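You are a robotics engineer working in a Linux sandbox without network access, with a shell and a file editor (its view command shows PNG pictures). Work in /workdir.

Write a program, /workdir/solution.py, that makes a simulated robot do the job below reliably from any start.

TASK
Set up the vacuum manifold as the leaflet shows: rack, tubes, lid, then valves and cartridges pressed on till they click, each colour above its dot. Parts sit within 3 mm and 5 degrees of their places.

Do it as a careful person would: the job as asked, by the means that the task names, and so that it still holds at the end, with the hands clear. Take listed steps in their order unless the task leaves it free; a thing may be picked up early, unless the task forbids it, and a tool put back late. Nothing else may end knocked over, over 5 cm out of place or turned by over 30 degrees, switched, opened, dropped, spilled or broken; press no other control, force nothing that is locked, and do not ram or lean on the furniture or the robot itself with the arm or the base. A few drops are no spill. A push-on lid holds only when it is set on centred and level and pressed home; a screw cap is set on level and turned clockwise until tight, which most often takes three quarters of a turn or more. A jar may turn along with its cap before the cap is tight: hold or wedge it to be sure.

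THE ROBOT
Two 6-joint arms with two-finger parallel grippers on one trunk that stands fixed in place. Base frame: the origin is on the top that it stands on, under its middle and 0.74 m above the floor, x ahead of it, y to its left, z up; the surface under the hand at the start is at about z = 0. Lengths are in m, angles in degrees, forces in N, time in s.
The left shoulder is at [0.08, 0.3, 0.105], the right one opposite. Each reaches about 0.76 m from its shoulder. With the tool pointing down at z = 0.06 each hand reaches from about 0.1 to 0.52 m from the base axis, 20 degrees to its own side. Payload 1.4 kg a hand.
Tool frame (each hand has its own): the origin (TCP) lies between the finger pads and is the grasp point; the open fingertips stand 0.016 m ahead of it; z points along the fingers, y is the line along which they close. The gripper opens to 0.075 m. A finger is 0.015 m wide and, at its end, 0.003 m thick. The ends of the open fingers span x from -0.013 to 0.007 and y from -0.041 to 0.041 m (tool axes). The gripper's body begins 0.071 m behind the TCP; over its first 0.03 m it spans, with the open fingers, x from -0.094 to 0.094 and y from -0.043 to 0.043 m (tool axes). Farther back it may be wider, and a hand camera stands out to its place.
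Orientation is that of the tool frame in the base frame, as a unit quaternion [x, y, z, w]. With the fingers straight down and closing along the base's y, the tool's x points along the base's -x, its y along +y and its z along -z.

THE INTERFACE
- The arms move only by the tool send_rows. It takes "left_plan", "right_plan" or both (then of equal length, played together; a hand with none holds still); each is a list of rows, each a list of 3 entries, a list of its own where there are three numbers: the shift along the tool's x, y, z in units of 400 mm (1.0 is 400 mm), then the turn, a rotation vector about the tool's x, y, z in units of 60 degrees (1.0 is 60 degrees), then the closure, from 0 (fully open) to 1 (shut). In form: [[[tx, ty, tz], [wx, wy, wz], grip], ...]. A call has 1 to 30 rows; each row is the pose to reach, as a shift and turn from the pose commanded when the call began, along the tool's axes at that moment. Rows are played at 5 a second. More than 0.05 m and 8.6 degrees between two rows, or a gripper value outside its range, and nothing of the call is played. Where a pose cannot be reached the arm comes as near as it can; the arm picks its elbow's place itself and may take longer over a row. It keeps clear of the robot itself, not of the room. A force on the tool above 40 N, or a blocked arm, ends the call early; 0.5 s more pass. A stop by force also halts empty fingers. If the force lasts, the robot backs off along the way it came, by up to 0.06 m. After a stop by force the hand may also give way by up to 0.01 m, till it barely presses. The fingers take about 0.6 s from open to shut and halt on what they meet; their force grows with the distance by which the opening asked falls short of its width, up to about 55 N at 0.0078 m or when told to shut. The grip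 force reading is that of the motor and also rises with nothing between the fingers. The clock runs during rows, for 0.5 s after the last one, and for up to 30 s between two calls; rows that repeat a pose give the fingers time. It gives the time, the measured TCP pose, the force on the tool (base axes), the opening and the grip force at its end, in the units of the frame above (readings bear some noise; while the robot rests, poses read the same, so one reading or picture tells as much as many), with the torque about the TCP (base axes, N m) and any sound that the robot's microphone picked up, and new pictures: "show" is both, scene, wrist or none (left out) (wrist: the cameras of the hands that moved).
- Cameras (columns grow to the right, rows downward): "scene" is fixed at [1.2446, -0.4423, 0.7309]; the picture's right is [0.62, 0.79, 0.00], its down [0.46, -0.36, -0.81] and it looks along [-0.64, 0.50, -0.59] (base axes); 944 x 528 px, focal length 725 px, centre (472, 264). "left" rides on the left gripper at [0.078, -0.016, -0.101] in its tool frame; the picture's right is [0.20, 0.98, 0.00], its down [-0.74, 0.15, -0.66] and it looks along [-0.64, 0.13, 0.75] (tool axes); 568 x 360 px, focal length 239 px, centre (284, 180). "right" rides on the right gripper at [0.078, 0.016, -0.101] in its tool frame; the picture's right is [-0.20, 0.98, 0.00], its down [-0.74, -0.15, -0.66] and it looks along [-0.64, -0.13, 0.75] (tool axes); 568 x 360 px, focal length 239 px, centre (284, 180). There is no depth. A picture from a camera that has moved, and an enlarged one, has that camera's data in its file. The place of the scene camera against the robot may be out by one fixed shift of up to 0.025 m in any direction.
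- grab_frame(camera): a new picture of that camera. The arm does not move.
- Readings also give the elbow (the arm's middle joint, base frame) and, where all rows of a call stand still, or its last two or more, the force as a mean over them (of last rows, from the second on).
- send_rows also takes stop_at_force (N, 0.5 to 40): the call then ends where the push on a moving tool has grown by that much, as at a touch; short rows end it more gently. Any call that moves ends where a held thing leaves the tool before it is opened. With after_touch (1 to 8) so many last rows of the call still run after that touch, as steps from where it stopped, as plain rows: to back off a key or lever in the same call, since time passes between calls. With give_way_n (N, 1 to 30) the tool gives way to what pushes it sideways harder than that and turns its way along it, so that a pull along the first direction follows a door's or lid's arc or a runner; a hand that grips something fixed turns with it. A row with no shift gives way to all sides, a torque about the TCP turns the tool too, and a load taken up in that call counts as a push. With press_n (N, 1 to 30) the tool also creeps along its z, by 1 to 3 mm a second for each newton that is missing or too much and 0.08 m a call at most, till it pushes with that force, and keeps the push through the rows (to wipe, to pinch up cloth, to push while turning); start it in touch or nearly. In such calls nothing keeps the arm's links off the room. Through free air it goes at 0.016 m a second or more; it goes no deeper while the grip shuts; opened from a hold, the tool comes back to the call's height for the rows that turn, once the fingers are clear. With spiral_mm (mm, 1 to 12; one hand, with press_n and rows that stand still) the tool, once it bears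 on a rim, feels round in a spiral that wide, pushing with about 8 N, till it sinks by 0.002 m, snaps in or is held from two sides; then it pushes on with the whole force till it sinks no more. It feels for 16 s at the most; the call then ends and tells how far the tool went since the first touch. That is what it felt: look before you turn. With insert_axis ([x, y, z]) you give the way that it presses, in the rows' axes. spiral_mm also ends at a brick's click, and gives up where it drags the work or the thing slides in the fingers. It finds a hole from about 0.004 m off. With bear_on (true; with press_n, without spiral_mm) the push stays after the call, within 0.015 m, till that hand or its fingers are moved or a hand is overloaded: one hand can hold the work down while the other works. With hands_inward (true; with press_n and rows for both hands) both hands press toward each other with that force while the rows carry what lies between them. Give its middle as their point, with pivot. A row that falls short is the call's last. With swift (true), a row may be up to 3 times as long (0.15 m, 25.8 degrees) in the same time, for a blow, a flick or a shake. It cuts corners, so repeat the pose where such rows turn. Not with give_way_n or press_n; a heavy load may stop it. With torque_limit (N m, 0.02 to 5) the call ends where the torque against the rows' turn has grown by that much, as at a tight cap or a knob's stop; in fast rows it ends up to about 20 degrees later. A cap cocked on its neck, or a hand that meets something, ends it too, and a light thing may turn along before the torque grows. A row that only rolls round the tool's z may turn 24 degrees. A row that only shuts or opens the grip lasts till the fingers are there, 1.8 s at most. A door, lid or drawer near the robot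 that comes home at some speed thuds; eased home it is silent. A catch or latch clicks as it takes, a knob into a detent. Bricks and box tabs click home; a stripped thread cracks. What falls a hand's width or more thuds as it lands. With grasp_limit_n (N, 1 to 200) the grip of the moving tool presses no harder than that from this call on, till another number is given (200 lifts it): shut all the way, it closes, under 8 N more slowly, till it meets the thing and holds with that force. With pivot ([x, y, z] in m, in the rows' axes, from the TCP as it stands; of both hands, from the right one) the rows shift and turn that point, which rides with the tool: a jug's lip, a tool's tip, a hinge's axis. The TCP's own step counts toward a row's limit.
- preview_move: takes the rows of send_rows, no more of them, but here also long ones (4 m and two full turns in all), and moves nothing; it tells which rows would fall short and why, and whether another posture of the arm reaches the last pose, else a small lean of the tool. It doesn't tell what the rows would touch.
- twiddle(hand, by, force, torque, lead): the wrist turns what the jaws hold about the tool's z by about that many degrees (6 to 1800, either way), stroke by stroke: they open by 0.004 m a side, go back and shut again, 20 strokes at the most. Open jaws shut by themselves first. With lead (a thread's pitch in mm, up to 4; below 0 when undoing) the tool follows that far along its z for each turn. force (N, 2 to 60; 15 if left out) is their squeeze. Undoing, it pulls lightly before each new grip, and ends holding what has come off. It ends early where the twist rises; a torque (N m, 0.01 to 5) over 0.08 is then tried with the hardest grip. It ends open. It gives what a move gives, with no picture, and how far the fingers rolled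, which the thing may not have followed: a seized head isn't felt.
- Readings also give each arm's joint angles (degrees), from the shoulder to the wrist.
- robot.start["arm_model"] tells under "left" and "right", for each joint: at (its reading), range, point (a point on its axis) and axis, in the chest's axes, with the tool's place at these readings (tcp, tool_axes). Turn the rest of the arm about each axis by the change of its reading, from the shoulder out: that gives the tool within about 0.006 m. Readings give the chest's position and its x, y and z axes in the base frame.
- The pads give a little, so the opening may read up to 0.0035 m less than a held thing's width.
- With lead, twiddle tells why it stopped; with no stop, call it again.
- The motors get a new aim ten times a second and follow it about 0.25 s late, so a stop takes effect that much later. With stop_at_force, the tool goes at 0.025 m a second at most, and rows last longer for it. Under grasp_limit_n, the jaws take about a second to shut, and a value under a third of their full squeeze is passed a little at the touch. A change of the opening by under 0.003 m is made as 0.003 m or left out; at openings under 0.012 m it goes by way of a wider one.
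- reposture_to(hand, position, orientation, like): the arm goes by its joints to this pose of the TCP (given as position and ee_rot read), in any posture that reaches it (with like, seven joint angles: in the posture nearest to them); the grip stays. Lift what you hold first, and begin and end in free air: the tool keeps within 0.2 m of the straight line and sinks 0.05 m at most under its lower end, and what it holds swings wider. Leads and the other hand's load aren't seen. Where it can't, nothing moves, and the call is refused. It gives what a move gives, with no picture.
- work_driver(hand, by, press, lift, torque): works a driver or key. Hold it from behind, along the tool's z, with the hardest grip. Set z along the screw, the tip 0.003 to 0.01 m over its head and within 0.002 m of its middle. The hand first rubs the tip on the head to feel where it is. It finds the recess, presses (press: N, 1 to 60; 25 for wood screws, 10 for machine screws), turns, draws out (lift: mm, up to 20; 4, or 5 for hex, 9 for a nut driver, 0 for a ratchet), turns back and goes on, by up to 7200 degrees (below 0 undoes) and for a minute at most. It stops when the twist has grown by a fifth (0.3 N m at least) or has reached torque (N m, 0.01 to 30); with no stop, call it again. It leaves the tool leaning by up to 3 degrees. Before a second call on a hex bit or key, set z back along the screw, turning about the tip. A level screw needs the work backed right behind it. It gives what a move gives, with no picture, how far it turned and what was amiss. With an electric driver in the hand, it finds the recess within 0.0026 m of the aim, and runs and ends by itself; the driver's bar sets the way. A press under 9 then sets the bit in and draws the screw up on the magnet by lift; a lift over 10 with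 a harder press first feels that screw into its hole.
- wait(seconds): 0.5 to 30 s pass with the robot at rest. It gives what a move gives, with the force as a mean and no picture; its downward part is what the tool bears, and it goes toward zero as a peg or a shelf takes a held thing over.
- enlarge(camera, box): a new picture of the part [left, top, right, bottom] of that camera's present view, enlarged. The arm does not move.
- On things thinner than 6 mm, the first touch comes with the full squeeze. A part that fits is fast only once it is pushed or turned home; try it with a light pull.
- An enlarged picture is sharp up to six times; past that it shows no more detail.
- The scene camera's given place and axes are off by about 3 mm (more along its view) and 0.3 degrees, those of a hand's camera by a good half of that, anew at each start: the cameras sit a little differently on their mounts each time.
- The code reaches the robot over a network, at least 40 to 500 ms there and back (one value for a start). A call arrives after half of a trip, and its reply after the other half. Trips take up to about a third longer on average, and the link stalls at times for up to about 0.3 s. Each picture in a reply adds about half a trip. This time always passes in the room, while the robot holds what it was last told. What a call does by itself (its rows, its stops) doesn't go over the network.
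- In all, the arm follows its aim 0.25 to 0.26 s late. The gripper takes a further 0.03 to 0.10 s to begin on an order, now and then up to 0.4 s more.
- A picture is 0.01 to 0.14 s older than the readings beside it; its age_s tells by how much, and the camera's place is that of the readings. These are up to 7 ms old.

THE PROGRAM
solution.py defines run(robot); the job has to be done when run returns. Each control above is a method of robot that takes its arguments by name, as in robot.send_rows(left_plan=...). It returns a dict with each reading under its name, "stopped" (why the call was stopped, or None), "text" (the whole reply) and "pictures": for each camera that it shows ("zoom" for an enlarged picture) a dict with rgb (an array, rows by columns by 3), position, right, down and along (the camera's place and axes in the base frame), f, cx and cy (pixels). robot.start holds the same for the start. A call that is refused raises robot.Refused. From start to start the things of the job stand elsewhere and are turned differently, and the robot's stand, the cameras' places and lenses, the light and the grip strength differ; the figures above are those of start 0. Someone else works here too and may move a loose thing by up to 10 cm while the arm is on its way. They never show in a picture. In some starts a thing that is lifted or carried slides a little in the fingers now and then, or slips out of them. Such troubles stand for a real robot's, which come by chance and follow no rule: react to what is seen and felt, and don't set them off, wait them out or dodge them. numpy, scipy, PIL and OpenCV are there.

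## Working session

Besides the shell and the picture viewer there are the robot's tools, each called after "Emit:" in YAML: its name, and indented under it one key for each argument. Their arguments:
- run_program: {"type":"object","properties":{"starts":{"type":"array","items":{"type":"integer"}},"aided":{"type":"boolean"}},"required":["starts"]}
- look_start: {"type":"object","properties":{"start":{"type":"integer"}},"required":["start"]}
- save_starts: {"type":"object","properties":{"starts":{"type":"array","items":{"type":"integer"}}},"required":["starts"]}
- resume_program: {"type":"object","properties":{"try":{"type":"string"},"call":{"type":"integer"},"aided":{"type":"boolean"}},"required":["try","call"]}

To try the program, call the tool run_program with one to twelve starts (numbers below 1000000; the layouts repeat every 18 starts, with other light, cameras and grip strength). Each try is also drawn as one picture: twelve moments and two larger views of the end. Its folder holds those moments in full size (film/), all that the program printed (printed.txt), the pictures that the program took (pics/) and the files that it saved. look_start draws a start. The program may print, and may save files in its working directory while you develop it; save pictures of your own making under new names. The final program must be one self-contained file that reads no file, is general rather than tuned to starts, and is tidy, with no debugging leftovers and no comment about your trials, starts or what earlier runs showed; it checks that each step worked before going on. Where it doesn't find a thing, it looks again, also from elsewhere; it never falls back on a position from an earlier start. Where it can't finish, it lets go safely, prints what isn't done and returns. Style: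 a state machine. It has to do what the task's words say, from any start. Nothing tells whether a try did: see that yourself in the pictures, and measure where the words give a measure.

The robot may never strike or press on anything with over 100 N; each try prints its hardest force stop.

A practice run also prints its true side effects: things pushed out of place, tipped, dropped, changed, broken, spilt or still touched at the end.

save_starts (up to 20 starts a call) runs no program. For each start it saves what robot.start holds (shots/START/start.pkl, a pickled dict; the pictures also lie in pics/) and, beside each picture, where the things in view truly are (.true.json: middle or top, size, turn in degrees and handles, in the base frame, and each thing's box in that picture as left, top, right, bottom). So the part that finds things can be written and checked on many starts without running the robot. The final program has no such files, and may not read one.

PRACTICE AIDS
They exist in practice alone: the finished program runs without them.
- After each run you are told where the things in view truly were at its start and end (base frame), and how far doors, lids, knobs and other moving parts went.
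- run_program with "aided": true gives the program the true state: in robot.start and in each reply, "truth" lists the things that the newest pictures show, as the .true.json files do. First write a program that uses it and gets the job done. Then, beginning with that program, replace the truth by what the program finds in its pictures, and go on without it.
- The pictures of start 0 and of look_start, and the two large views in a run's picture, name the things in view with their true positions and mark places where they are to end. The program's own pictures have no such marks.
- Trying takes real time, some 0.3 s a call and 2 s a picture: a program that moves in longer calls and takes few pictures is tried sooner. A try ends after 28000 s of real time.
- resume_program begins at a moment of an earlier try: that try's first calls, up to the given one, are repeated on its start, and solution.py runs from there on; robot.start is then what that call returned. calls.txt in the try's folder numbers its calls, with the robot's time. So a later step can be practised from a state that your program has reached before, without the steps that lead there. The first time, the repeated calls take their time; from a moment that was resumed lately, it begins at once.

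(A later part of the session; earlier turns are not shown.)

```bash
cd /workdir && cat src/40_world.py
```

```text
# ---------------------------------------------------------------------------------------------
# The world model and its filter
# ---------------------------------------------------------------------------------------------

def spread(shifts_mm, turns_deg):
    return np.concatenate([np.broadcast_to(shifts_mm, 3) * MM, np.broadcast_to(turns_deg, 3) * DEG])


class Frame:
    """A pose relative to a parent frame, with six error states in the filter."""

    def __init__(self, world, parent=None, local=np.eye(4), sigma=np.zeros(6)):
        self.world, self.parent, self.local = world, parent, local
        self.states = world.new_states(sigma)
        world.frames.append(self)

    def pose(self):
        error = self.world.error[self.states]
        local = self.local @ nudge(error) if error.any() else self.local
        return local if self.parent is None else self.parent.pose() @ local

    def jacobian(self):
        """Twist about the base origin for each error state."""
        out = np.zeros((6, len(self.world.error))) if self.parent is None else self.parent.jacobian()
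        out[:, self.states] = adjoint(self.pose())
        return out

    def loosen(self, sigma, axes=None):
        """Adds an uncertainty, given in the frame's own axes or in those of a pose."""
        mapping = np.eye(6) if axes is None else adjoint(inverse(self.pose()) @ axes)
        self.world.covariance[self.states, self.states] += (mapping * sigma ** 2) @ mapping.T


class Thing(Frame):
    """A thing of the job.  Its `sureness` is the evidence so far that it isn't the other way round."""

    def __init__(self, world, kind, colour=None):
        super().__init__(world)
        self.kind, self.colour, self.known, self.fitted, self.sureness = kind, colour, False, False, 0.0
        self.name = f"{colour} {kind}" if colour else kind
        self.solids = SHAPES[kind](colour)
        self.skin = skin_points(self.solids, 5 * MM if colour else 12 * MM)
        self.centre = (self.skin.min(0) + self.skin.max(0)) / 2
        self.reach = norm(self.skin - self.centre).max()
        self.aspects = Aspects([(self, np.eye(4), self.solids)], self.centre, self.reach)

    def middle(self):
        return carry(self.pose(), self.centre)

    def lineage(self):
        """The thing, what it sits on, and so on."""
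        return [self] + (self.parent.lineage() if isinstance(self.parent, Thing) else [])

    def family(self):
        """The thing and all that sits on it."""
        return [thing for thing in self.world.everything if self in thing.lineage() and (thing.known or thing is self)]

    def regroup(self):
        """From now on the thing is searched for together with what sits on it."""
        shapes = [(thing, inverse(self.pose()) @ thing.pose(), thing.solids) for thing in self.family()]
        self.aspects = Aspects(shapes, self.centre, self.reach)

    def put(self, pose, sigma, parent=None, axes=None):
        """Sets it at a pose, with an uncertainty in the base's axes about its middle (or in given axes)."""
        self.parent, self.known = parent or self.world.bench, True
        self.local = inverse(self.parent.pose()) @ pose
        self.world.fade(self.states, 0.0)
        self.loosen(sigma, shift(*self.middle()) if axes is None else axes)


class Linkage:
    """An arm as it truly stands: its foot is off, and each joint has an offset and a give under load."""

    PRIOR = np.array([1.2, 1.2, 1.2, 2.5, 2.5, 2.5, 0.01, 0.1, 0.1, 0.7, 1.5, 1.0]) * DEG

    def __init__(self, world, hand, joints):
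        self.world, self.hand, self.read = world, hand, joints
        self.foot = Frame(world, None, shift(*SHOULDER[hand]), spread((6, 4, 3), (0.4, 1.0, 0.1)))
        self.states, self.values = world.new_states(self.PRIOR), np.zeros(len(self.PRIOR))
        self.loads = weight_torques(hand, joints)

    def set_reading(self, joints):
        self.read, self.loads = joints, weight_torques(self.hand, joints)

    def misreading(self, loads):
        values = self.values + self.world.error[self.states]
        return values[:6] + values[6:] * loads

    def joints(self):
        return self.read + self.misreading(self.loads)

    def reading_for(self, joints):
        return joints - self.misreading(weight_torques(self.hand, joints))

    def displacement(self):
        return self.foot.pose() @ shift(*-SHOULDER[self.hand])

    def links(self, joints):
        return list(self.displacement() @ np.array(link_poses(self.hand, joints)))

    def pose(self):
        return self.displacement() @ tool_pose(self.hand, self.joints())

    def jacobian(self):
        out = self.foot.jacobian()
        twists = adjoint(self.displacement()) @ joint_twists(self.hand, self.joints())
        out[:, self.states] = np.hstack([twists, twists * self.loads])
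        return out


def picture_pose(picture):
    pose = shift(*picture["position"])
    pose[:3, :3] = Rotation.from_matrix(np.array([picture[k] for k in ("right", "down", "along")]).T).as_matrix()
    return pose


def read_joints(reply, hand):
    """Joint angles from a reply, sharpened by its finer readings of the tool's and elbow's places."""
    a, side = np.array(reply[hand + "_joint angles"]) * DEG, SIDES[hand]
    joints = np.array([-side * a[0], a[1], a[3], a[4], -side * (a[5] - np.pi / 2), -side * a[6]])
    poses, twists = link_poses(hand, joints), joint_twists(hand, joints)
    rows, misses = [np.eye(6) / (0.04 * DEG)], [np.zeros(6)]
    for key, link in (("_position", 6), ("_elbow", 2)):
        point = poses[link][:3, 3]
        rows.append((twists[:3] + np.cross(twists[3:].T, point).T) * (np.arange(6) < link) / (0.1 * MM))
        misses.append((reply[hand + key] - point) / (0.1 * MM))
    return joints + np.linalg.lstsq(np.vstack(rows), np.concatenate(misses), rcond=None)[0]


class World:
    """Where everything is, and how sure that is."""

    HAND_SLACK = spread(1.2, 0.3)

    def __init__(self, start):
        self.error, self.covariance, self.frames = np.zeros(0), np.zeros((0, 0)), []
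        self.bench = Frame(self, None, shift(0.3), spread((25, 25, 0), (0, 0, 1)))
        self.cameras = {"scene": Frame(self, None, picture_pose(start["pictures"]["scene"]), spread(14, 0.35))}
        self.arms, self.hands, self.openings = {}, {}, {}
        for hand in SIDES:
            self.arms[hand] = Linkage(self, hand, read_joints(start, hand))
            self.hands[hand] = Frame(self, self.arms[hand], np.eye(4), self.HAND_SLACK)
            mount = inverse(self.hands[hand].pose()) @ picture_pose(start["pictures"][hand])
            self.cameras[hand] = Frame(self, self.hands[hand], mount, spread((1.2, 1.2, 2), 0.2))
        self.large = [Thing(self, kind) for kind in ("stand", "tank", "lid", "rack", "leaflet", "board")]
        self.stand, self.tank, self.lid, self.rack, self.leaflet, self.board = self.large
        self.parts = {(kind, colour): Thing(self, kind, colour)
                      for kind in ("tube", "cartridge", "valve") for colour in COLOURS}
        self.everything = self.large + list(self.parts.values())
        self.take_reading(start)

    def new_states(self, sigma):
        count = len(sigma)
        self.error, self.covariance = np.pad(self.error, (0, count)), np.pad(self.covariance, (0, count))
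        self.covariance[-count:, -count:] = np.diag(sigma ** 2)
        return slice(len(self.error) - count, len(self.error))

    def fade(self, states, keep):
        self.covariance[states] *= keep
        self.covariance[:, states] *= keep

    def take_reading(self, reply):
        """Follows the arms.  What the arm's model leaves unexplained is forgotten as the arm moves on."""
        for hand, arm in self.arms.items():
            joints, frame = read_joints(reply, hand), self.hands[hand]
            keep = np.exp(-np.sqrt(np.abs(joints - arm.read).max() / (80 * DEG)))
            frame.local = nudge(keep * twist_of(frame.local))
            self.fade(frame.states, keep)
            frame.loosen(self.HAND_SLACK * np.sqrt(1 - keep ** 2))
            arm.set_reading(joints)
            self.openings[hand] = reply[hand + "_gripper_width"]

    def things(self):
        return [thing for thing in self.everything if all(link.known for link in thing.lineage())]

    def held_by(self, hand):
        return next((thing for thing in self.things() if thing.parent is self.hands[hand]), None)

    def in_hand(self, thing):
        return thing.parent in self.hands.values()

    def tool_at(self, hand, joints):
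        return self.arms[hand].links(joints)[-1] @ self.hands[hand].local

    def joints_for(self, hand, tool):
        """True joint angles for true tool pose(s)."""
        return solve_joints(hand, inverse(self.arms[hand].displacement()) @ tool @ inverse(self.hands[hand].local))

    def arm_shapes(self, hand, joints=None):
        arm = self.arms[hand]
        tool = self.hands[hand].pose() if joints is None else self.tool_at(hand, joints)
        links = arm.links(arm.joints() if joints is None else joints)
        shapes = [(hand, pose, solids) for pose, solids in zip(links, LINK_SHAPES)]
        shapes += [(hand, tool @ shift(y=side * self.openings[hand] / 2), FINGER_SHAPES[side]) for side in (-1, 1)]
        return shapes + [(hand, tool, HAND_SHAPES[hand]), (hand, tool @ self.cameras[hand].local, CAMERA_SHAPE)]

    def still_shapes(self, without=()):
        shapes = [(thing, thing.pose(), thing.solids) for thing in self.things() if thing not in without]
        return shapes + [(None, np.eye(4), FIXTURE_SHAPE)]

    def obstacles(self, without=None):
        """The still shapes, with things that are lost from sight where they last were."""
        lost = [thing for thing in self.everything if thing.parent and thing not in self.things() + [without]]
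        return self.still_shapes([without]) + [(thing, thing.pose(), thing.solids) for thing in lost]

    def shapes(self, camera=None):
        """All that is in the model, but for the body of a hand's own camera."""
        arms = [self.arm_shapes(hand)[:-1 if hand == camera else None] for hand in SIDES]
        return self.still_shapes() + arms[0] + arms[1]

    def relative_jacobian(self, frame, reference, axes):
        """Twist of a frame against another, in the axes of a pose, for each error state."""
        return adjoint(inverse(axes)) @ (frame.jacobian() - reference.jacobian())

    def doubt(self, frame, reference, axes):
        """Covariance of a frame against another, in the axes of a pose."""
        jacobian = self.relative_jacobian(frame, reference, axes)
        return jacobian @ self.covariance @ jacobian.T

    def edge_equations(self, outline, things, reach_mm):
        """Normal equations of one view's edges, and for each thing how many edges fit, of how many."""
        view, camera = outline.view, self.cameras[outline.view.camera]
        view.pose, camera_jacobian = camera.pose(), camera.jacobian()
        information, pull, tally = np.zeros_like(self.covariance), np.zeros_like(self.error), {}
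        owned = {things[index]: outline.shape == index for index in np.unique(outline.shape)}
        for thing, own in owned.items():
            outline.points[own] = carry(thing.pose(), outline.local[own])
        seen = carry(inverse(view.pose), outline.points)
        reach = np.clip(reach_mm * MM * outline.scale, 1.5 + reach_mm / 2, 40)
        miss = outline.match(view.pixels(seen), reach)
        found, miss = np.isfinite(miss), np.nan_to_num(miss)
        slope = np.column_stack([outline.normal, -(outline.normal * seen[:, :2]).sum(1) / seen[:, 2]])
        slope = (slope * view.focal / seen[:, 2:]) @ view.pose[:3, :3].T
        rows = np.hstack([slope, np.cross(outline.points, slope)])
        sigma = np.hypot(0.4, 0.25 * MM * outline.scale)
        _, group, size = np.unique(outline.group, return_inverse=True, return_counts=True)
        weight = found / (1 + (miss / np.maximum(1.5 * sigma, reach / 3)) ** 2) ** 2
        weight /= sigma ** 2 * (1 + size[group] / 3)
        for thing, own in owned.items():
            jacobian = thing.jacobian() - camera_jacobian
            weighted = rows[own].T * weight[own]
            information += jacobian.T @ (weighted @ rows[own]) @ jacobian
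            pull += jacobian.T @ (weighted @ miss[own])
            tally[thing] = np.array([(found & (np.abs(miss) < 2.2 * sigma))[own].sum(), own.sum()])
        return information, pull, tally

    def fit(self, views, reaches=(6, 4, 3, 2, 1.5, 1), only=None):
        """Matches the known things' edges in present views, and tallies them by view and thing.
        Nothing is kept until `accept` is called."""
        things = self.things()
        for step, reach in enumerate(reaches):
            if step in (0, len(reaches) // 2):
                self.aim(views)
                outlines = [Outline(view, self.shapes(view.camera), only or things) for view in views]
            information, pull = np.zeros_like(self.covariance), np.zeros_like(self.error)
            tally = {view: {} for view in views}
            for outline in outlines:
                if len(outline.local):
                    more_information, more_pull, tally[outline.view] = self.edge_equations(outline, things, reach)
                    information, pull = information + more_information, pull + more_pull
            posterior = np.linalg.solve(np.eye(len(pull)) + self.covariance @ information, self.covariance)
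            self.error = posterior @ (pull + information @ self.error)
        self.aim(views)
        return (posterior + posterior.T) / 2, tally

    def aim(self, views):
        for view in views:
            view.pose = self.cameras[view.camera].pose()

    def accept(self, posterior):
        """Moves the error states into the poses and values that they belong to."""
        self.covariance = posterior
        for frame in self.frames:
            frame.local = frame.local @ nudge(self.error[frame.states])
        for arm in self.arms.values():
            arm.values = arm.values + self.error[arm.states]
        self.error[:] = 0

    def reject(self, views):
        self.error[:] = 0
        self.aim(views)
```

```bash
cd /workdir && cat src/50_find.py
```

```text
# ---------------------------------------------------------------------------------------------
# Finding things, and keeping track of them
# ---------------------------------------------------------------------------------------------

WORK_AREA = np.array([[-0.05, -0.33], [0.85, 0.42]])
NEARBY, ANYWHERE = 0.14, 2.0
SURE = 150.0
RESTING = spread((0.25, 0.25, 0.02), (0.01, 0.01, 0.12))
GRIPPED = spread(0.15, 0.3)
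SLIDING = spread((2, 0, 2), (0, 4, 0))
SEATED = {"rack": spread((1.2, 1.2, 0.3), (0.1, 0.1, 0.6)), "lid": spread((1, 1, 0.6), (0.2, 0.1, 0.5)),
          "tube": spread((0.8, 0.8, 0.3), 0.8), "valve": spread((0.2, 0.2, 0.7), 0.5),
          "cartridge": spread((0.4, 0.4, 0.7), 0.8)}
STEADY_LEANS = {"tube": (0.0, 90 * DEG), "valve": (0.0, 90 * DEG, np.pi), "cartridge": (0.0, 87.3 * DEG)}
PROPPED_LEANS = (65 * DEG, 77 * DEG, 101 * DEG)


def in_work_area(points):
    return ((points[..., :2] > WORK_AREA[0]) & (points[..., :2] < WORK_AREA[1])).all(-1)


def distances(shapes, points, within=0.05):
    """Distance from each point to the bench or the nearest hard solid; exact only up to `within`."""
    every = points.reshape(-1, 3)
    out = np.minimum(every[:, 2], within)
    low, high = every.min(0) - within, every.max(0) + within
    for _, pose, solids in shapes:
        hard = [solid for solid in solids if solid.hard]
        centres, reaches = carry(pose, np.array([s.centre for s in hard])), np.array([[s.reach] for s in hard])
        close = ((centres + reaches > low) & (centres - reaches < high)).all(1)
        if close.any():
            local = carry(inverse(pose), every)
            for solid in itertools.compress(hard, close):
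                near = np.flatnonzero(norm(local - solid.centre) < solid.reach + out)
                out[near] = np.minimum(out[near], solid.distance(local[near]))
    return out.reshape(points.shape[:-1])


def climb(merit, pose, axes, covariance, rounds=6, count=140):
    """Improves a pose by drawing twists (in the given axes) ever closer around the best ones."""
    random, mean = np.random.default_rng(1), np.zeros(6)
    for left in range(rounds, 0, -1):
        twists = random.multivariate_normal(mean, covariance, count, method="eigh", check_valid="ignore")
        twists[0] = mean
        elite = twists[np.argsort(-merit(axes @ nudge(twists) @ inverse(axes) @ pose, left / rounds))[:count // 10]]
        mean, covariance = elite[:count // 30].mean(0), np.cov(elite.T) + 0.12 * covariance
    best = axes @ nudge(mean) @ inverse(axes) @ pose
    return merit(best[None], 0.0)[0], best


def seat_on(world, thing, colour=None):
    """The thing that a thing belongs on, and its pose there."""
    if thing.kind == "rack":
        return world.tank, shift(z=TANK_FLOOR)
    if thing.kind == "lid":
        return world.tank, shift(z=TANK_RIM - LID_SEAT)
    colour = colour or thing.colour
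    if thing.kind == "tube":
        facing = np.sign(world.rack.pose()[:3, 0] @ world.tank.pose()[:3, 0])
        return world.rack, shift(facing * PORT_X[colour], 0, RACK_FLOOR)
    if thing.kind == "valve":
        return world.lid, shift(PORT_X[colour], 0, LID_TOP - TIP)
    return world.parts["valve", colour], shift(z=LENGTH["valve"] - TIP)


def sockets(world, thing):
    """Each known place that is made to take a thing, as its holder and the thing's pose there."""
    seats = []
    if thing.colour:
        depth = RAIL_TOP["valve"] - TIP if thing.kind == "valve" else BOARD_TOP
        seats += [(world.stand, seat) for seat in shift(SLOT_X, SLOT_Y[thing.kind], depth)]
        seats += [seat_on(world, thing, colour) for colour in COLOURS]
    elif thing.kind in ("rack", "lid"):
        seats += [(world.tank, seat_on(world, thing)[1] @ turn(2, yaw)) for yaw in (0, np.pi)]
    return [(holder, holder.pose() @ seat) for holder, seat in seats if holder.known and lean_of(holder.pose()) < 0.2]


def freedom(thing, pose):
    """How far a pose from a search may be off, in the base's axes."""
    if thing.kind in ("rack", "lid"):
        return spread((3, 3, 1.5), (1.2, 1.2, 2))
    if not thing.colour:
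        return spread(thing.reach / MM / 30 * np.array([1, 1, 0]), (0, 0, 2))
    if np.abs(lean_of(pose) - np.array(STEADY_LEANS[thing.kind])).min() < 1.2 * DEG:
        return spread((1.5, 1.5, 0), (0, 0, 6 * np.sin(lean_of(pose))))
    return spread(1.5, (4, 4, 6))


class Finder:
    """Searches the present views for things that the model lacks."""

    def __init__(self, world, views):
        self.world, self.views = world, views
        self.backdrops = [Backdrop(view, world.shapes(view.camera)) for view in views]

    def evidence(self, thing, poses, blur_mm=0.0, count=Aspects.COUNT):
        """Sums for, against and at best (first axis), over plain and coloured points (second axis)."""
        sums = np.zeros((3, 2, len(poses)))
        for backdrop in self.backdrops:
            for part in np.array_split(np.arange(len(poses)), len(poses) * count // 100000 + 1):
                *terms, coloured = backdrop.weigh(thing, poses[part], blur_mm, count)
                sums[:, :, part] += [[(term * ~coloured).sum(1), (term * coloured).sum(1)] for term in terms]
        return sums

    def support(self, thing, poses, blur_mm=0.0, count=Aspects.COUNT):
        """By how much the thing would explain the views better, and by how much it could at best."""
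        pro, against, shown = self.evidence(thing, poses, blur_mm, count)
        gain = pro - against
        if thing.kind in ("cartridge", "lid"):
            return np.minimum(gain.sum(0), 0.15 * gain.sum(0) + 4 * gain.min(0)), shown.sum(0)
        return gain.sum(0), shown.sum(0)

    def unrest(self, thing, poses):
        """A penalty for poses in which a thing would float, or sink into something."""
        skin = thing.skin[::max(len(thing.skin) // 45, 1)]
        gaps = distances(self.world.still_shapes([thing]), carry(poses, skin), 0.02) / MM
        if not thing.colour:
            return np.maximum(-gaps.min(1) - 5, 0) * 0.08
        upper = skin[:, 2] > thing.centre[2] + 4 * MM
        afloat = np.where(np.abs(poses[:, 2, 2]) > 0.95, gaps.min(1), np.maximum(gaps[:, upper].min(1), gaps[:, ~upper].min(1)))
        return (np.maximum(afloat - 1.5, 0) + np.maximum(-gaps.min(1) - 1.5, 0)) * 0.08

    @staticmethod
    def large_seeds(thing):
        low, high = WORK_AREA + (((0.8, 0.35), (0.2, -0.15)) if thing.kind == "leaflet" else ((0.2, 0.1), (-0.05, -0.03)))
        span = {"rack": np.pi, "board": np.pi / 2, "leaflet": np.pi / 3}.get(thing.kind, 2 * np.pi)
        x, y, yaw = grid(np.arange(low[0], high[0], 0.02), np.arange(low[1], high[1], 0.02),
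                         np.arange(-span / 2, span / 2, 15 * DEG))
        return flat(x, y, BOARD_TOP / 2 if thing.kind in ("rack", "lid") else 0.0, yaw)

    def part_seeds(self, thing, count=1500):
        """Standing and lying poses that put a part's coloured band on pixels that nothing explains."""
        random, paint, seeds = np.random.default_rng(2), PAINT[thing.colour], [np.zeros((0, 4, 4))]
        for backdrop in self.backdrops:
            view, behind = backdrop.view, backdrop.points()
            explained = ndimage.binary_dilation((backdrop.paint == paint).reshape(-1, backdrop.rows)).ravel()
            row, column = np.nonzero(view.classes(1)[..., paint::VEILED].max(-1) > 150)
            cell = backdrop.cell(column, row)
            veiled = backdrop.classes()[cell] >= VEILED
            free = ~explained[cell] & ~np.isin(backdrop.paint[cell], (PAINT["unknown"], PAINT["hand"], PAINT["paper"]))
            free &= (veiled | (view.classes(1)[row, column, paint] > 150)) & (backdrop.rays[cell, 2] < -0.2)
            if free.sum() < 6:
                continue
            pick = random.choice(np.flatnonzero(free), count)
            rays = view.rays(np.column_stack([column[pick], row[pick]]))
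            leans = random.choice(3 * STEADY_LEANS[thing.kind][thing.kind != "valve":] + PROPPED_LEANS, count)
            poses = turn(2, random.uniform(0, 2 * np.pi, count)) @ turn(1, leans)
            ground = np.choose(random.integers(3, size=count), [0, BOARD_TOP, behind[cell[pick], 2]])
            band = carry(poses, thing.solids[0].centre)
            height = ground - carry(poses, thing.skin)[..., 2].min(1) + band[:, 2]
            eye = view.pose[:3, 3]
            poses[:, :3, 3] = eye + rays * ((height - eye[2]) / rays[:, 2])[:, None] - band
            seeds.append(poses[in_work_area(poses[:, :3, 3])])
        return np.concatenate(seeds)

    def candidates(self, thing, radius):
        """The best places of a thing within a radius of its last one, as (merit, parent, pose), the best first."""
        blur_mm, strictness = 3 if thing.colour else 10, 0.6 if thing.kind == "board" else 0.2
        last, held = thing.pose(), self.world.in_hand(thing)

        def near(poses):
            return norm((carry(poses, thing.centre) - carry(last, thing.centre))[..., :2]) < radius

        def merit(poses, coarseness):
            gains, bests = self.support(thing, poses, 0.6 * blur_mm * coarseness ** 2, 120)
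            if held:
                slips = twist_of(inverse(thing.parent.pose()) @ poses @ inverse(thing.local)) / (SLIDING + GRIPPED)
                return gains - strictness * bests - 0.03 * norm(slips)
            return gains - strictness * bests - self.unrest(thing, poses)

        if held:
            value, pose = climb(merit, last, thing.parent.pose(), np.diag((3 * SLIDING) ** 2), 8, 300)
            return [(value, thing.parent, pose)]
        found = []
        for holder, pose in (socket for socket in sockets(self.world, thing) if near(socket[1])):
            (gain,), (shown,) = self.support(thing, pose[None])
            found.append((1.3 * gain - 0.2 * shown, holder, pose))
        seeds = self.part_seeds(thing) if thing.colour else self.large_seeds(thing)
        seeds = seeds[near(seeds)]
        if len(seeds):
            seeds = seeds[np.argsort(-self.support(thing, seeds, blur_mm, 45)[0])[:500]]
            seeds = seeds[np.argsort(-merit(seeds, 1.0))]
        if thing.parent is self.world.bench:
            seeds = np.concatenate([last[None], seeds])
        for _ in range(5):
            if not len(seeds):
                break
            sigma = 2.2 * freedom(thing, seeds[0])
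            value, pose = climb(merit, seeds[0], shift(*carry(seeds[0], thing.centre)), np.diag(sigma ** 2))
            found.append((value * (0.85 if sigma.all() else 1), self.world.bench, pose))
            ends = carry(seeds, thing.centre + thing.reach * np.array([[-1], [1]]) * (UP if thing.colour else (1, 0, 0)))
            seeds = seeds[norm((ends - ends[0]) * (1, 1, 5)).max(1) > 0.7 * thing.reach]
        return sorted(found, key=lambda entry: -entry[0])

    def try_out(self, thing, parent, pose):
        """Fits a thing from a pose on.  Gives the filter's result and a merit, which is zero for a poor fit."""
        if parent is self.world.bench:
            thing.put(pose, 1.5 * freedom(thing, pose) + spread(0.15, 0.4 if thing.colour else 0.02))
        elif isinstance(parent, Thing):
            thing.put(pose, SEATED[thing.kind], parent, pose)
        else:
            thing.put(pose, SLIDING + GRIPPED, parent, parent.pose())
        reaches = (2.5, 1.5, 1, 1) if thing.colour else (7, 5, 3, 2, 1.5, 1)
        posterior, tally = self.world.fit(self.views, reaches, thing.family())
        (gain,), (shown,) = self.support(thing, thing.pose()[None])
        fitting, count = edge_counts(tally.values(), thing.family())
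        good = gain > max(0.2, 0.3 * shown) and fitting > (0.4 * count + 2 if thing.colour else 0.5 * count + 12)
        return posterior, gain * (0.5 + fitting / (count + 4)) * good

    def find(self, thing, radius):
        """Puts a thing into the model if it is found; else it stays as it was."""
        world, candidates, merits = self.world, self.candidates(thing, radius), []
        before, last = (thing.parent, thing.local, world.covariance.copy()), thing.pose()
        for value, parent, pose in candidates[:3]:
            if value > max(0.04, 0.7 * candidates[0][0]):
                merits.append(self.try_out(thing, parent, pose)[1] * value)
                world.reject(self.views)
        (thing.parent, thing.local, world.covariance), thing.known = before, False
        if max(merits, default=0) > 0:
            world.accept(self.try_out(thing, *candidates[np.argmax(merits)][1:])[0])
            same, turned = (norm(carry(pose, thing.skin) - carry(last, thing.skin)) for pose in both_ways(thing))
            thing.sureness *= np.sign((turned - same).mean()) * (min(same.mean(), turned.mean()) < 30 * MM)

    def include(self, thing):
        for backdrop, member in itertools.product(self.backdrops, thing.family()):
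            backdrop.add(member.pose(), member.solids)

    def agreement(self, thing):
        """The share of a known thing that has its colours in the views; near one if little of it shows."""
        pro, _, shown = self.evidence(thing, thing.pose()[None])[:, 1 if thing.colour else 0:, 0].sum(1)
        return (pro + 0.15) / (shown + 0.15)


def edge_counts(tallies, things):
    """How many edges of some things fit, and how many there are."""
    return sum((tally[thing] for tally in tallies for thing in things if thing in tally), np.zeros(2))


def edge_share(tallies, things):
    """The share of edges that fit; a fair one if there are few."""
    fitting, count = edge_counts(tallies, things)
    return (fitting + 20) / (count + 27)


def both_ways(thing):
    """A thing's pose, and the one with its ends swapped that looks much the same."""
    swap = shift(z=2 * thing.solids[0].centre[2]) @ turn(1, np.pi) if thing.colour else turn(2, np.pi)
    return thing.pose(), thing.pose() @ swap


def weigh_both_ways(world, views, thing):
    """Adds what the views say about which way round a thing is, and turns it if they speak for that."""
    poses, middle = both_ways(thing), thing.middle()
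    for view in (view for view in views if carry(inverse(view.pose), middle)[2] > 0.08):
        steps = np.linspace(-1.3, 1.3, 64) * thing.reach * view.scale(middle)
        pixels = np.rint(view.project(middle) + np.stack(grid(steps, steps), -1)).astype(int)
        pixels = pixels[view.inside(pixels)]
        others = [shape for shape in world.shapes(view.camera) if shape[0] is not thing]
        for sign, pose in zip((1, -1), poses):
            kinds = Hits(others + [(thing, pose, thing.solids)], view.pose[:3, 3], view.rays(pixels)).classes()
            chances = view.classes()[pixels[:, 1], pixels[:, 0], kinds] / 255
            thing.sureness += sign * chances.sum() * min(steps[1] - steps[0], 2) ** 2 / 4
    if thing.sureness < 0:
        thing.put(poses[1], freedom(thing, poses[1]) / 2)
        thing.sureness *= -1


def pull_in(world, views, things):
    """Where a hand's camera is too far off for matching edges, sets the error states by a coarse search."""
    wanted, anchor = {}, world.bench
    for view in views:
        camera, axes = world.cameras[view.camera], shift(*carry(view.pose, 0.25 * UP))
        if camera in wanted or view.camera == "scene":
            wanted.setdefault(camera, inverse(view.pose) @ anchor.pose())
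            continue
        backdrop = Backdrop(view, [shape for shape in world.shapes(view.camera) if shape[0] not in things])
        shown = [thing for thing in things if backdrop.weigh(thing, thing.pose()[None])[2].sum() > 0.15]
        covariance = 2 * world.doubt(things[0], camera, axes) + np.diag(spread(2, 0.3) ** 2)

        def merit(moves, coarseness):
            weighed = [backdrop.weigh(thing, moves @ thing.pose(), 12 * coarseness ** 2, 100) for thing in shown]
            twists = twist_of(inverse(axes) @ moves @ axes)
            surprise = (twists @ np.linalg.inv(covariance) * twists).sum(1)
            return sum((pro - against).sum(1) for pro, against, _, _ in weighed) - 0.015 * surprise

        value, move = climb(merit, np.eye(4), axes, covariance, 8, 300)
        better = value > 1.15 * merit(np.eye(4)[None], 0.0)[0] + 0.2
        wanted[camera] = inverse(view.pose) @ (move if better else np.eye(4)) @ anchor.pose()
    jacobian = np.vstack([world.relative_jacobian(things[0], camera, np.eye(4)) for camera in wanted])
    noise = np.diag(np.tile(spread(0.2, 0.03) ** 2, len(wanted)))
    gain = world.covariance @ jacobian.T @ np.linalg.inv(jacobian @ world.covariance @ jacobian.T + noise)
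    first = inverse(anchor.pose()) @ things[0].pose()
    for _ in range(3):
        moves = np.array([camera.pose() @ seen @ first @ inverse(things[0].pose()) for camera, seen in wanted.items()])
        world.error += gain @ twist_of(moves).ravel()


def track(world, views):
    """Fits the known things to views, but for views from a hand that won't fit at all."""
    landmarks = [thing for thing in world.things() if not world.in_hand(thing) and thing is not world.leaflet]
    world.reject(views)
    if landmarks and views:
        pull_in(world, views, landmarks)
    posterior, tally = world.fit(views)
    sound = [view for view in views if view.camera == "scene" or edge_share([tally[view]], landmarks) > 0.4]
    return (posterior, tally) if sound == views else track(world, sound)


def observe(world, views, sought=(), radius=NEARBY):
    """Brings the model up to date with present views.  Sought things are searched for anew, and so is any
    loose thing that isn't where it was; one that is plainly gone becomes unknown.  Gives the things found."""
    for thing in world.things():
        if world.in_hand(thing):
            thing.loosen(SLIDING / 4, thing.parent.pose())
        elif thing.parent is world.bench:
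            thing.loosen(RESTING, shift(*thing.middle()))
    posterior, tally = track(world, views)
    finder = Finder(world, list(tally))
    agreement = {thing: finder.agreement(thing) for thing in world.things()}
    doubted = [thing for thing in world.things() if thing in sought or not thing.fitted and (
        agreement[thing] < 0.5 or edge_share(tally.values(), thing.family()) < 0.45)]
    for thing in doubted:
        thing.known = False
    world.accept(track(world, views)[0] if doubted else posterior)
    world.aim(views)
    missing, found = [thing for thing in world.everything if thing in sought or thing in doubted], []
    finder = Finder(world, views) if missing else None
    for thing in missing:
        finder.find(thing, radius if thing in sought else NEARBY)
        found += [thing] * thing.known
        thing.known = thing.known or agreement.get(thing, 0) > 0.4 or world.in_hand(thing)
        if thing.known:
            finder.include(thing)
    for thing in world.things():
        if thing.kind in ("tank", "lid", "valve") and thing.parent is world.bench and thing.sureness < SURE:
            weigh_both_ways(world, views, thing)
    return found
```

```bash
cd /workdir && cat src/60_plan.py
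```

```text
# ---------------------------------------------------------------------------------------------
# Free space and paths
# ---------------------------------------------------------------------------------------------

def probe(solids, spacings_mm, margin_mm=None):
    """Points on solids, each with the distance that it has to keep; by default that grows from the fingertip."""
    points = np.vstack([skin_points([solid], spacing * MM) for solid, spacing in zip(solids, spacings_mm)])
    margins = 0.8 * MM + 0.035 * norm(points - 18 * MM * UP) if margin_mm is None else np.full(len(points), margin_mm * MM)
    return points.astype(np.float32), margins.astype(np.float32)


FINGER_PROBES = {side: probe(solids, (5, 11, 14)) for side, solids in FINGER_SHAPES.items()}
HAND_PROBES = {hand: probe(solids, (17, 19, 11)) for hand, solids in HAND_SHAPES.items()}
CAMERA_PROBE = probe(CAMERA_SHAPE, (12,), 5)
LINK_PROBES = {k: probe(LINK_SHAPES[k], (32, 32, 32), 10) for k in (2, 3)}
GRAZE = -2 * MM
ROOMY = 16 * MM


def joint_margin(joints):
    """Distance to the nearest end of a joint's range, or to a stretched elbow; negative out of reach."""
    to_ends = np.minimum(joints - JOINT_LOW, JOINT_HIGH - joints).min(-1)
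    return np.nan_to_num(np.minimum(to_ends, 0.4 * (joints[..., 2] - STRETCHED)), nan=-1.0)


class Room:
    """Distances to a set of shapes: coarse ones from a lattice, and exact ones where it matters."""

    CELL, FAR = 10 * MM, 50 * MM
    LOW, HIGH = np.array([-0.35, -0.8, -0.05]), np.array([1.1, 0.8, 0.75])

    def __init__(self, world, shapes):
        self.world, self.shapes = world, shapes + [world.arm_shapes(hand)[0] for hand in SIDES]
        axes = [np.arange(low, high, self.CELL) for low, high in zip(self.LOW, self.HIGH)]
        self.field = np.tile(np.minimum(axes[2], self.FAR).astype(np.float32), (len(axes[0]), len(axes[1]), 1))
        for _, pose, solids in self.shapes:
            for solid in (solid for solid in solids if solid.hard):
                ends = carry(pose, solid.centre)[:, None] + np.array([-1, 1]) * (solid.reach + self.FAR)
                window = tuple(slice(*np.searchsorted(axis, end)) for axis, end in zip(axes, ends))
                points = np.stack(grid(*[axis[part] for axis, part in zip(axes, window)]), -1)
                block = self.field[window]
                np.minimum(block, solid.distance(carry(inverse(pose), points)).reshape(block.shape), out=block)

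    def least_gap(self, probes, enough):
        """For each pose of the probes, each given as (poses, points, margins): the least room to spare."""
        least, slack = np.full(len(probes[0][0]), enough), 0.87 * self.CELL
        for poses, points, margins in probes:
            alive = np.flatnonzero(least > 3 * GRAZE)
            for part in np.array_split(alive, len(alive) * len(points) // 200000 + 1):
                placed = carry(poses[part].astype(np.float32), points)
                cells = (placed / self.CELL + np.float32(0.5 - self.LOW / self.CELL)).astype(np.int32)
                gaps = self.field.flat[np.ravel_multi_index(np.moveaxis(cells, -1, 0), self.field.shape, "clip")] - margins
                bound = least[part] = np.minimum(least[part], gaps.min(1) + slack)
                row, column = np.nonzero((gaps - slack < bound[:, None]) & (bound[:, None] > 3 * GRAZE))
                if len(row):
                    exact = distances(self.shapes, placed[row, column], enough + margins.max())
                    np.minimum.at(least, part[row], exact - margins[column])
        return least

    def clearance(self, hand, joints, opening, enough, held=None):
        """The room that an arm has to spare at each of some postures; exact up to `enough`."""
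        links = self.world.arms[hand].links(joints)
        tool = links[-1] @ self.world.hands[hand].local
        probes = [(tool @ self.world.cameras[hand].local, *CAMERA_PROBE), (tool, *HAND_PROBES[hand])]
        probes += [(tool @ shift(y=side * opening / 2), *FINGER_PROBES[side]) for side in (-1, 1)]
        probes += [(links[k], *points) for k, points in LINK_PROBES.items()]
        if held:
            probes.append((tool @ held.local, held.skin, 0.03 * norm(carry(held.local, held.skin))))
        return self.least_gap(probes, enough)


def travel(first, second):
    """About how far an arm's parts move between postures."""
    return norm((second - first) * (0.5, 0.5, 0.4, 0.25, 0.2, 0.12))


def find_path(world, hand, goal, random):
    """Postures that lead from the present one to a goal, straight in the joints; None if there are none."""
    held, opening = world.held_by(hand), world.openings[hand]
    room = Room(world, world.obstacles(held) + world.arm_shapes(other(hand)))
    ends = np.array([world.arms[hand].joints(), goal])
    at_ends = room.clearance(hand, ends, opening, ROOMY, held)

    def free(joints):
        needed = (at_ends + 0.1 * travel(ends, joints[:, None])).min(1)
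        return room.clearance(hand, joints, opening, ROOMY, held) > np.minimum(needed, ROOMY) - 1.5 * MM

    def passable(first, second):
        return free(np.linspace(first, second, int(travel(first, second) / (8 * MM)) + 2)).all()

    if passable(*ends):
        return [goal]
    tools = world.tool_at(hand, ends)
    back, up = grid((0, 0.05, 0.12), (0.02, 0.06, 0.12, 0.2))
    offsets = up[:, None, None] * UP - back[:, None, None] * unit((tools[:, :3, 3] - SHOULDER[hand]) * (1, 1, 0))
    raised = world.joints_for(hand, shift(*np.moveaxis(offsets, -1, 0)) @ tools).reshape(-1, 6)
    drawn = ends[0] + random.integers(3, size=(90, 1)) / 2 * (ends[1] - ends[0])
    drawn += random.normal((0, -20, 0, -5, 0, 0), (15, 15, 20, 25, 20, 20), drawn.shape) * DEG * random.uniform(0.2, 1.3, (90, 1))
    vias = np.vstack([raised, drawn])
    vias = vias[joint_margin(vias) > 3 * DEG]
    nodes = np.vstack([ends, vias[free(vias)]])
    lengths, checked = travel(nodes[:, None], nodes) + 0.08, set()
    while len(checked) < 400:
        before = dijkstra(lengths, indices=1, return_predecessors=True)[1]
        if before[0] < 0:
            break
        route = [0]
        while route[-1] != 1:
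            route.append(before[route[-1]])
        for leg in itertools.pairwise(route):
            if leg not in checked and not passable(*nodes[list(leg)]):
                lengths[leg] = lengths[leg[::-1]] = np.inf
            checked.add(leg)
        if np.isfinite(lengths[route[:-1], route[1:]]).all():
            return list(nodes[route[1:]])
    return None


# ---------------------------------------------------------------------------------------------
# Grasps
# ---------------------------------------------------------------------------------------------

STIFFNESS = np.array([80.0, 80.0, 80.0, 10.0, 10.0, 10.0])
PUSH_FITS = ("valve", "cartridge")
FULL_PUSH = 26.0
ENTRY = {"rack": 126 * MM, "tube": 120 * MM, "lid": 42 * MM, "valve": 22 * MM, "cartridge": 22 * MM}
LIFT = 52 * MM
STAND_OFF = 45 * MM
REGRASP_COST = 2.0

Grips = collections.namedtuple("Grips", "tools widths costs")
Stance = collections.namedtuple("Stance", "hand pose tool width opening way lift cost")


def risk(clearance):
    return 2 * np.exp(-np.maximum(clearance, 2 * GRAZE) / (1.5 * MM))


def untwisted(thing, pose):
    """The pose with a round part's turn about its own axis, which means nothing, set by a rule."""
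    if not thing.colour:
        return pose
    heading, lean = np.arctan2(pose[1, 2], pose[0, 2]), lean_of(pose)
    spin = -heading * np.sign(np.cos(lean)) if np.sin(lean) < 0.5 else 0.0
    return flat(*pose[:3, 3], heading) @ turn(1, lean) @ turn(2, spin)


def spins_of(thing, pose):
    """The turns about its own axis that leave a thing as it is."""
    if not thing.colour:
        return np.array([0.0, np.pi])[:2 if thing.kind == "rack" else 1]
    if np.sin(lean_of(pose)) < 0.5:
        return np.arange(0, 360, 10) * DEG
    return np.add.outer((0, 180), (0, -7, 7, -15, 15, -25, 25)).ravel() * DEG


def grips_on(world, hand, thing):
    """Poses of the tool in a thing's frame at which the pads, and nothing else, touch it."""
    slants = (0, 20, 35, 42, 48, 54, 60, 67, 75, 82, 90)
    if thing.colour:
        slants += (105, 120, 135, 160, 180, -20, -40, -60, -90, -120)
    spots = {  # heading, place along the heading, height, width, cost
        "rack": [(heading, 0, z, width, cost) for heading, width, cost in ((0, 12, 0), (90, 16, 0.2)) for z in (84, 91)],
        "lid": [(heading, x, 46.5, 28, -x / 50) for heading in (0, 180) for x in (0, -20, -40)],
        "tube": [(0, 0, 93, 16, 0), (0, 0, 84, 16, 0), (0, 0, 55, 16, 0.5)],
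        "valve": [(0, 0, 20, 16, 0), (0, 0, 24, 16, 0.2)],
        "cartridge": [(0, 0, 26, 15.5, 0), (0, 0, 42, 15.5, 0.1), (0, 0, 56, 15.5, 0.3), (0, 0, 3.5, 4.4, 1)]}[thing.kind]
    spot, slant, depth = grid(np.arange(len(spots)), slants, (5, 11, 13))
    heading, along, height, width, cost = np.array(spots)[spot].T
    tools = (turn(2, heading * DEG) @ shift(along * MM, 0, height * MM) @ turn(1, np.pi - slant * DEG)
             @ shift(2 * MM, 0, -depth * MM))
    aloft = shift(z=1.0)
    shape, placed = [(thing, aloft, thing.solids)], aloft @ tools
    fits = distances(shape, carry(placed @ shift(y=(width / 2 + 2) * MM), FINGER_PROBES[1][0])).min(1) > 1.2 * MM
    fits &= distances(shape, carry(placed, HAND_PROBES[hand][0])).min(1) > 6 * MM
    fits &= distances(shape, carry(placed @ world.cameras[hand].local, CAMERA_PROBE[0])).min(1) > 8 * MM
    return Grips(tools[fits], width[fits] * MM, (cost + np.interp(depth, (5, 11, 13), (0, 0.2, 0.6)))[fits])


class Stances:
    """The ways in which a hand can hold a thing at some poses, come and go; each with a cost."""

    def __init__(self, room, hand, poses, spins, grips, lifts, spare, push=0.0, gaps_mm=(9, 5.5, 3)):
        self.room, self.hand, self.poses, self.grips, self.spare = room, hand, poses, grips, spare
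        pose, grip, spin = grid(np.arange(len(poses)), np.arange(len(grips.tools)), spins)
        tool = poses[pose] @ turn(2, spin) @ grips.tools[grip]
        joints, lift = room.world.joints_for(hand, tool), np.broadcast_to(lifts, len(poses))[pose]
        margin = np.minimum(joint_margin(joints), joint_margin(room.world.joints_for(hand, shift(z=lift) @ tool)))
        cost = grips.costs[grip] / 2 + np.exp(-margin / (10 * DEG)) + 2 * tool[:, 2, 1] ** 2 + 0.1 * norm(joints[:, 4:]) ** 2
        if push:
            give = force_torques(joint_twists(hand, joints), tool[:, :3, 3], -push * UP) / STIFFNESS
            margin, cost = np.minimum(margin, joint_margin(joints + give) + spare), cost + 2 * np.abs(give[:, 4])
        self.columns = dict(pose=pose, grip=grip, spin=spin, tool=tool, joints=joints, lift=lift, cost=cost,
                            width=grips.widths[grip])
        self.keep((margin > spare) & (tool[:, 2, 2] < 0.1))
        self.keep(self.gap_at(np.zeros(3), self["width"] + 4 * MM, 0.0) > GRAZE)
        self.keep(self.gap_at(self["lift"][:, None] / 2 * UP, self["width"] + 8 * MM, 0.0) > GRAZE)
        self.choose_openings(np.array(gaps_mm) * MM)
        self.choose_ways()

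    def __getitem__(self, name):
        return self.columns[name]

    def keep(self, rows):
        self.columns = {name: column[rows] for name, column in self.columns.items()}

    def gap_at(self, offset, opening, enough, rows=slice(None)):
        """The room to spare with the tools shifted; very little where that is out of reach."""
        joints = self.room.world.joints_for(self.hand, shift(*offset.T) @ self["tool"][rows])
        gaps, reached = np.full(len(joints), -1.0), joint_margin(joints) > self.spare / 2
        gaps[reached] = self.room.clearance(self.hand, joints[reached], opening[reached], enough)
        return gaps

    def choose_openings(self, gaps):
        risks = np.array([risk(self.gap_at(4 * MM * UP, self["width"] + 2 * gap, 4 * MM)) + risk(gap) for gap in gaps])
        self.columns.update(opening=self["width"] + 2 * gaps[risks.argmin(0)], cost=self["cost"] + risks.min(0))

    def choose_ways(self):
        """The open hand comes and goes from above or, where that is tight, more along its fingers."""
        way, least = np.zeros((len(self["cost"]), 3)), np.full(len(self["cost"]), -1.0)
        for share in (0.0, 0.5, 0.9):
            rows = np.flatnonzero(least < 2.9 * MM)
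            offset = STAND_OFF * unit((1 - share) * UP - share * self["tool"][rows, :3, 2])
            gaps = np.min([self.gap_at(part * offset, self["opening"][rows], 3 * MM, rows) for part in (0.3, 0.65, 1)], 0)
            better = gaps > least[rows]
            way[rows[better]], least[rows[better]] = offset[better], gaps[better]
        self.columns.update(way=way, cost=self["cost"] + risk(least) - risk(3 * MM))
        self.keep(least > GRAZE)

    def least_by(self, name, extra=0.0):
        """The least cost for each pose or for each grip."""
        out = np.full(len(self.poses if name == "pose" else self.grips.tools), np.inf)
        np.minimum.at(out, self[name], self["cost"] + extra)
        return out

    def best(self, extra=0.0):
        """The cheapest stance, in a list that is empty if there is none."""
        costs = self["cost"] + extra
        return [Stance(self.hand, self.poses[self["pose"][k]] @ turn(2, self["spin"][k]),
                       *[self[name][k] for name in ("tool", "width", "opening", "way", "lift")], costs[k])
                for k in np.argsort(costs)[:1] if np.isfinite(costs[k])]


def cheapest(stances):
    return min(stances, key=lambda stance: stance.cost, default=None)


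class Errand:
    """How to get a thing to its seat.  Where no one grip serves at both ends, the thing is laid down
    on the bench between, and taken anew by either hand."""

    SPARE = 6 * DEG

    def __init__(self, world, thing, random):
        self.world, self.thing, self.random = world, thing, random
        self.grips = {hand: grips_on(world, hand, thing) for hand in SIDES}
        self.seating = {hand: self.at_seat(hand, self.grips[hand], self.SPARE).least_by("grip") for hand in SIDES}

    def at_seat(self, hand, grips, spare):
        """Stances at the seat.  What goes down into the tank may be let go a little above it."""
        thing = self.thing
        holder, seat = seat_on(self.world, thing)
        seat = untwisted(thing, holder.pose() @ seat)
        drops = np.array([0, 6, 12, 20, 30, 42] if thing.kind in ("rack", "tube") else [0]) * MM
        room = Room(self.world, self.world.obstacles(thing) + [(thing, seat, thing.solids)])
        stances = Stances(room, hand, shift(z=drops) @ seat, spins_of(thing, seat), grips, ENTRY[thing.kind] - drops,
                          spare, FULL_PUSH * (thing.kind in PUSH_FITS))
        stances["cost"][:] += 50 * drops[stances["pose"]]
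        return stances

    def resting_poses(self, room):
        thing, count = self.thing, 3000
        poses = flat(*self.random.uniform((0.1, -0.28), (0.6, 0.36), (count, 2)).T, 0.0,
                     self.random.uniform(-np.pi, np.pi, count))
        poses = poses @ turn(1, STEADY_LEANS[thing.kind][1] if thing.colour else 0.0)
        poses[:, 2, 3] -= carry(poses[0], thing.skin)[:, 2].min()
        outline = carry(poses, thing.skin[ConvexHull(thing.skin).vertices])
        standing = room.field[:, :, np.searchsorted(np.arange(room.LOW[2], 1, room.CELL), 0.005):][..., :12] < 6 * MM
        open_bench = ndimage.distance_transform_edt(~standing.any(2), room.CELL)
        spots = carry(poses, thing.skin[::max(len(thing.skin) // 80, 1)])[..., :2]
        free = open_bench[tuple(np.moveaxis(np.rint((spots - room.LOW[:2]) / room.CELL).astype(int), -1, 0))].min(1)
        good = (free > (45 if thing.colour else 22) * MM) & (outline[..., 1].min(1) > WORK_AREA[0, 1] + (0.08 if thing.colour else 0.02))
        return poses[good][:150 if thing.colour else 400]

    def rests(self):
        """Poses on the bench, the cost from each of them to the seat, and that from each grip by way of them."""
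        room = Room(self.world, self.world.obstacles(self.thing))
        poses = self.resting_poses(room)
        stances = {hand: self.at_rest(room, hand, poses, self.grips[hand], self.SPARE) for hand in SIDES}
        onward = self.seating
        for _ in range(3):
            values = REGRASP_COST + np.min([s.least_by("pose", onward[hand][s["grip"]]) for hand, s in stances.items()], 0)
            onward = {hand: np.minimum(self.seating[hand], s.least_by("grip", values[s["pose"]]))
                      for hand, s in stances.items()}
        return poses, values, onward

    def at_rest(self, room, hand, poses, grips, spare):
        return Stances(room, hand, poses, (0.0, np.pi)[:1 + (self.thing.kind != "lid")], grips, LIFT / 2, spare, gaps_mm=(9,))

    def pick_up(self, shuffle=0.0):
        """The stance for taking the thing where it is, or None.  With `shuffle`, another than the best may come."""
        thing, pose = self.thing, untwisted(self.thing, self.thing.pose())
        room, lowest = Room(self.world, self.world.obstacles()), carry(pose, thing.skin)[:, 2].min()
        in_tank = (np.abs(carry(inverse(self.world.tank.pose()), thing.middle())[:2]) < (0.1, 0.045)).all()
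        lift = max(TANK_RIM + 12 * MM - lowest, LIFT / 2) if in_tank else LIFT
        stances = [Stances(room, hand, pose[None], spins_of(thing, pose), self.grips[hand], lift, self.SPARE) for hand in SIDES]

        def best(onward):
            return cheapest(stance for s in stances for stance in s.best(
                onward[s.hand][s["grip"]] + shuffle * self.random.random(len(s["grip"]))))

        direct = best(self.seating)
        return direct if direct and direct.cost < REGRASP_COST + 1.2 else best(self.rests[2])

    def put_down(self, hand, seat_open=True):
        """With the thing in a hand: the next stance or None, and whether that is at the seat."""
        thing, world = self.thing, self.world
        grip = Grips(inverse(thing.local)[None], np.array([world.openings[hand] + 1.5 * MM]), np.zeros(1))
        direct = cheapest(self.at_seat(hand, grip, self.SPARE / 2).best()) if seat_open else None
        if direct and direct.cost < REGRASP_COST + 1.2:
            return direct, True
        poses, values, _ = self.rests
        rise, rest = grid(np.array([0, 3, 8]) * MM, np.arange(len(poses)))
        stances = self.at_rest(Room(world, world.obstacles(thing)), hand, shift(z=rise) @ poses[rest], grip, self.SPARE / 2)
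        aside = cheapest(stances.best((np.minimum(values, 50)[rest] + 300 * rise)[stances["pose"]]))
        return (direct, True) if direct and (not aside or direct.cost < aside.cost + 1) else (aside, False)
```

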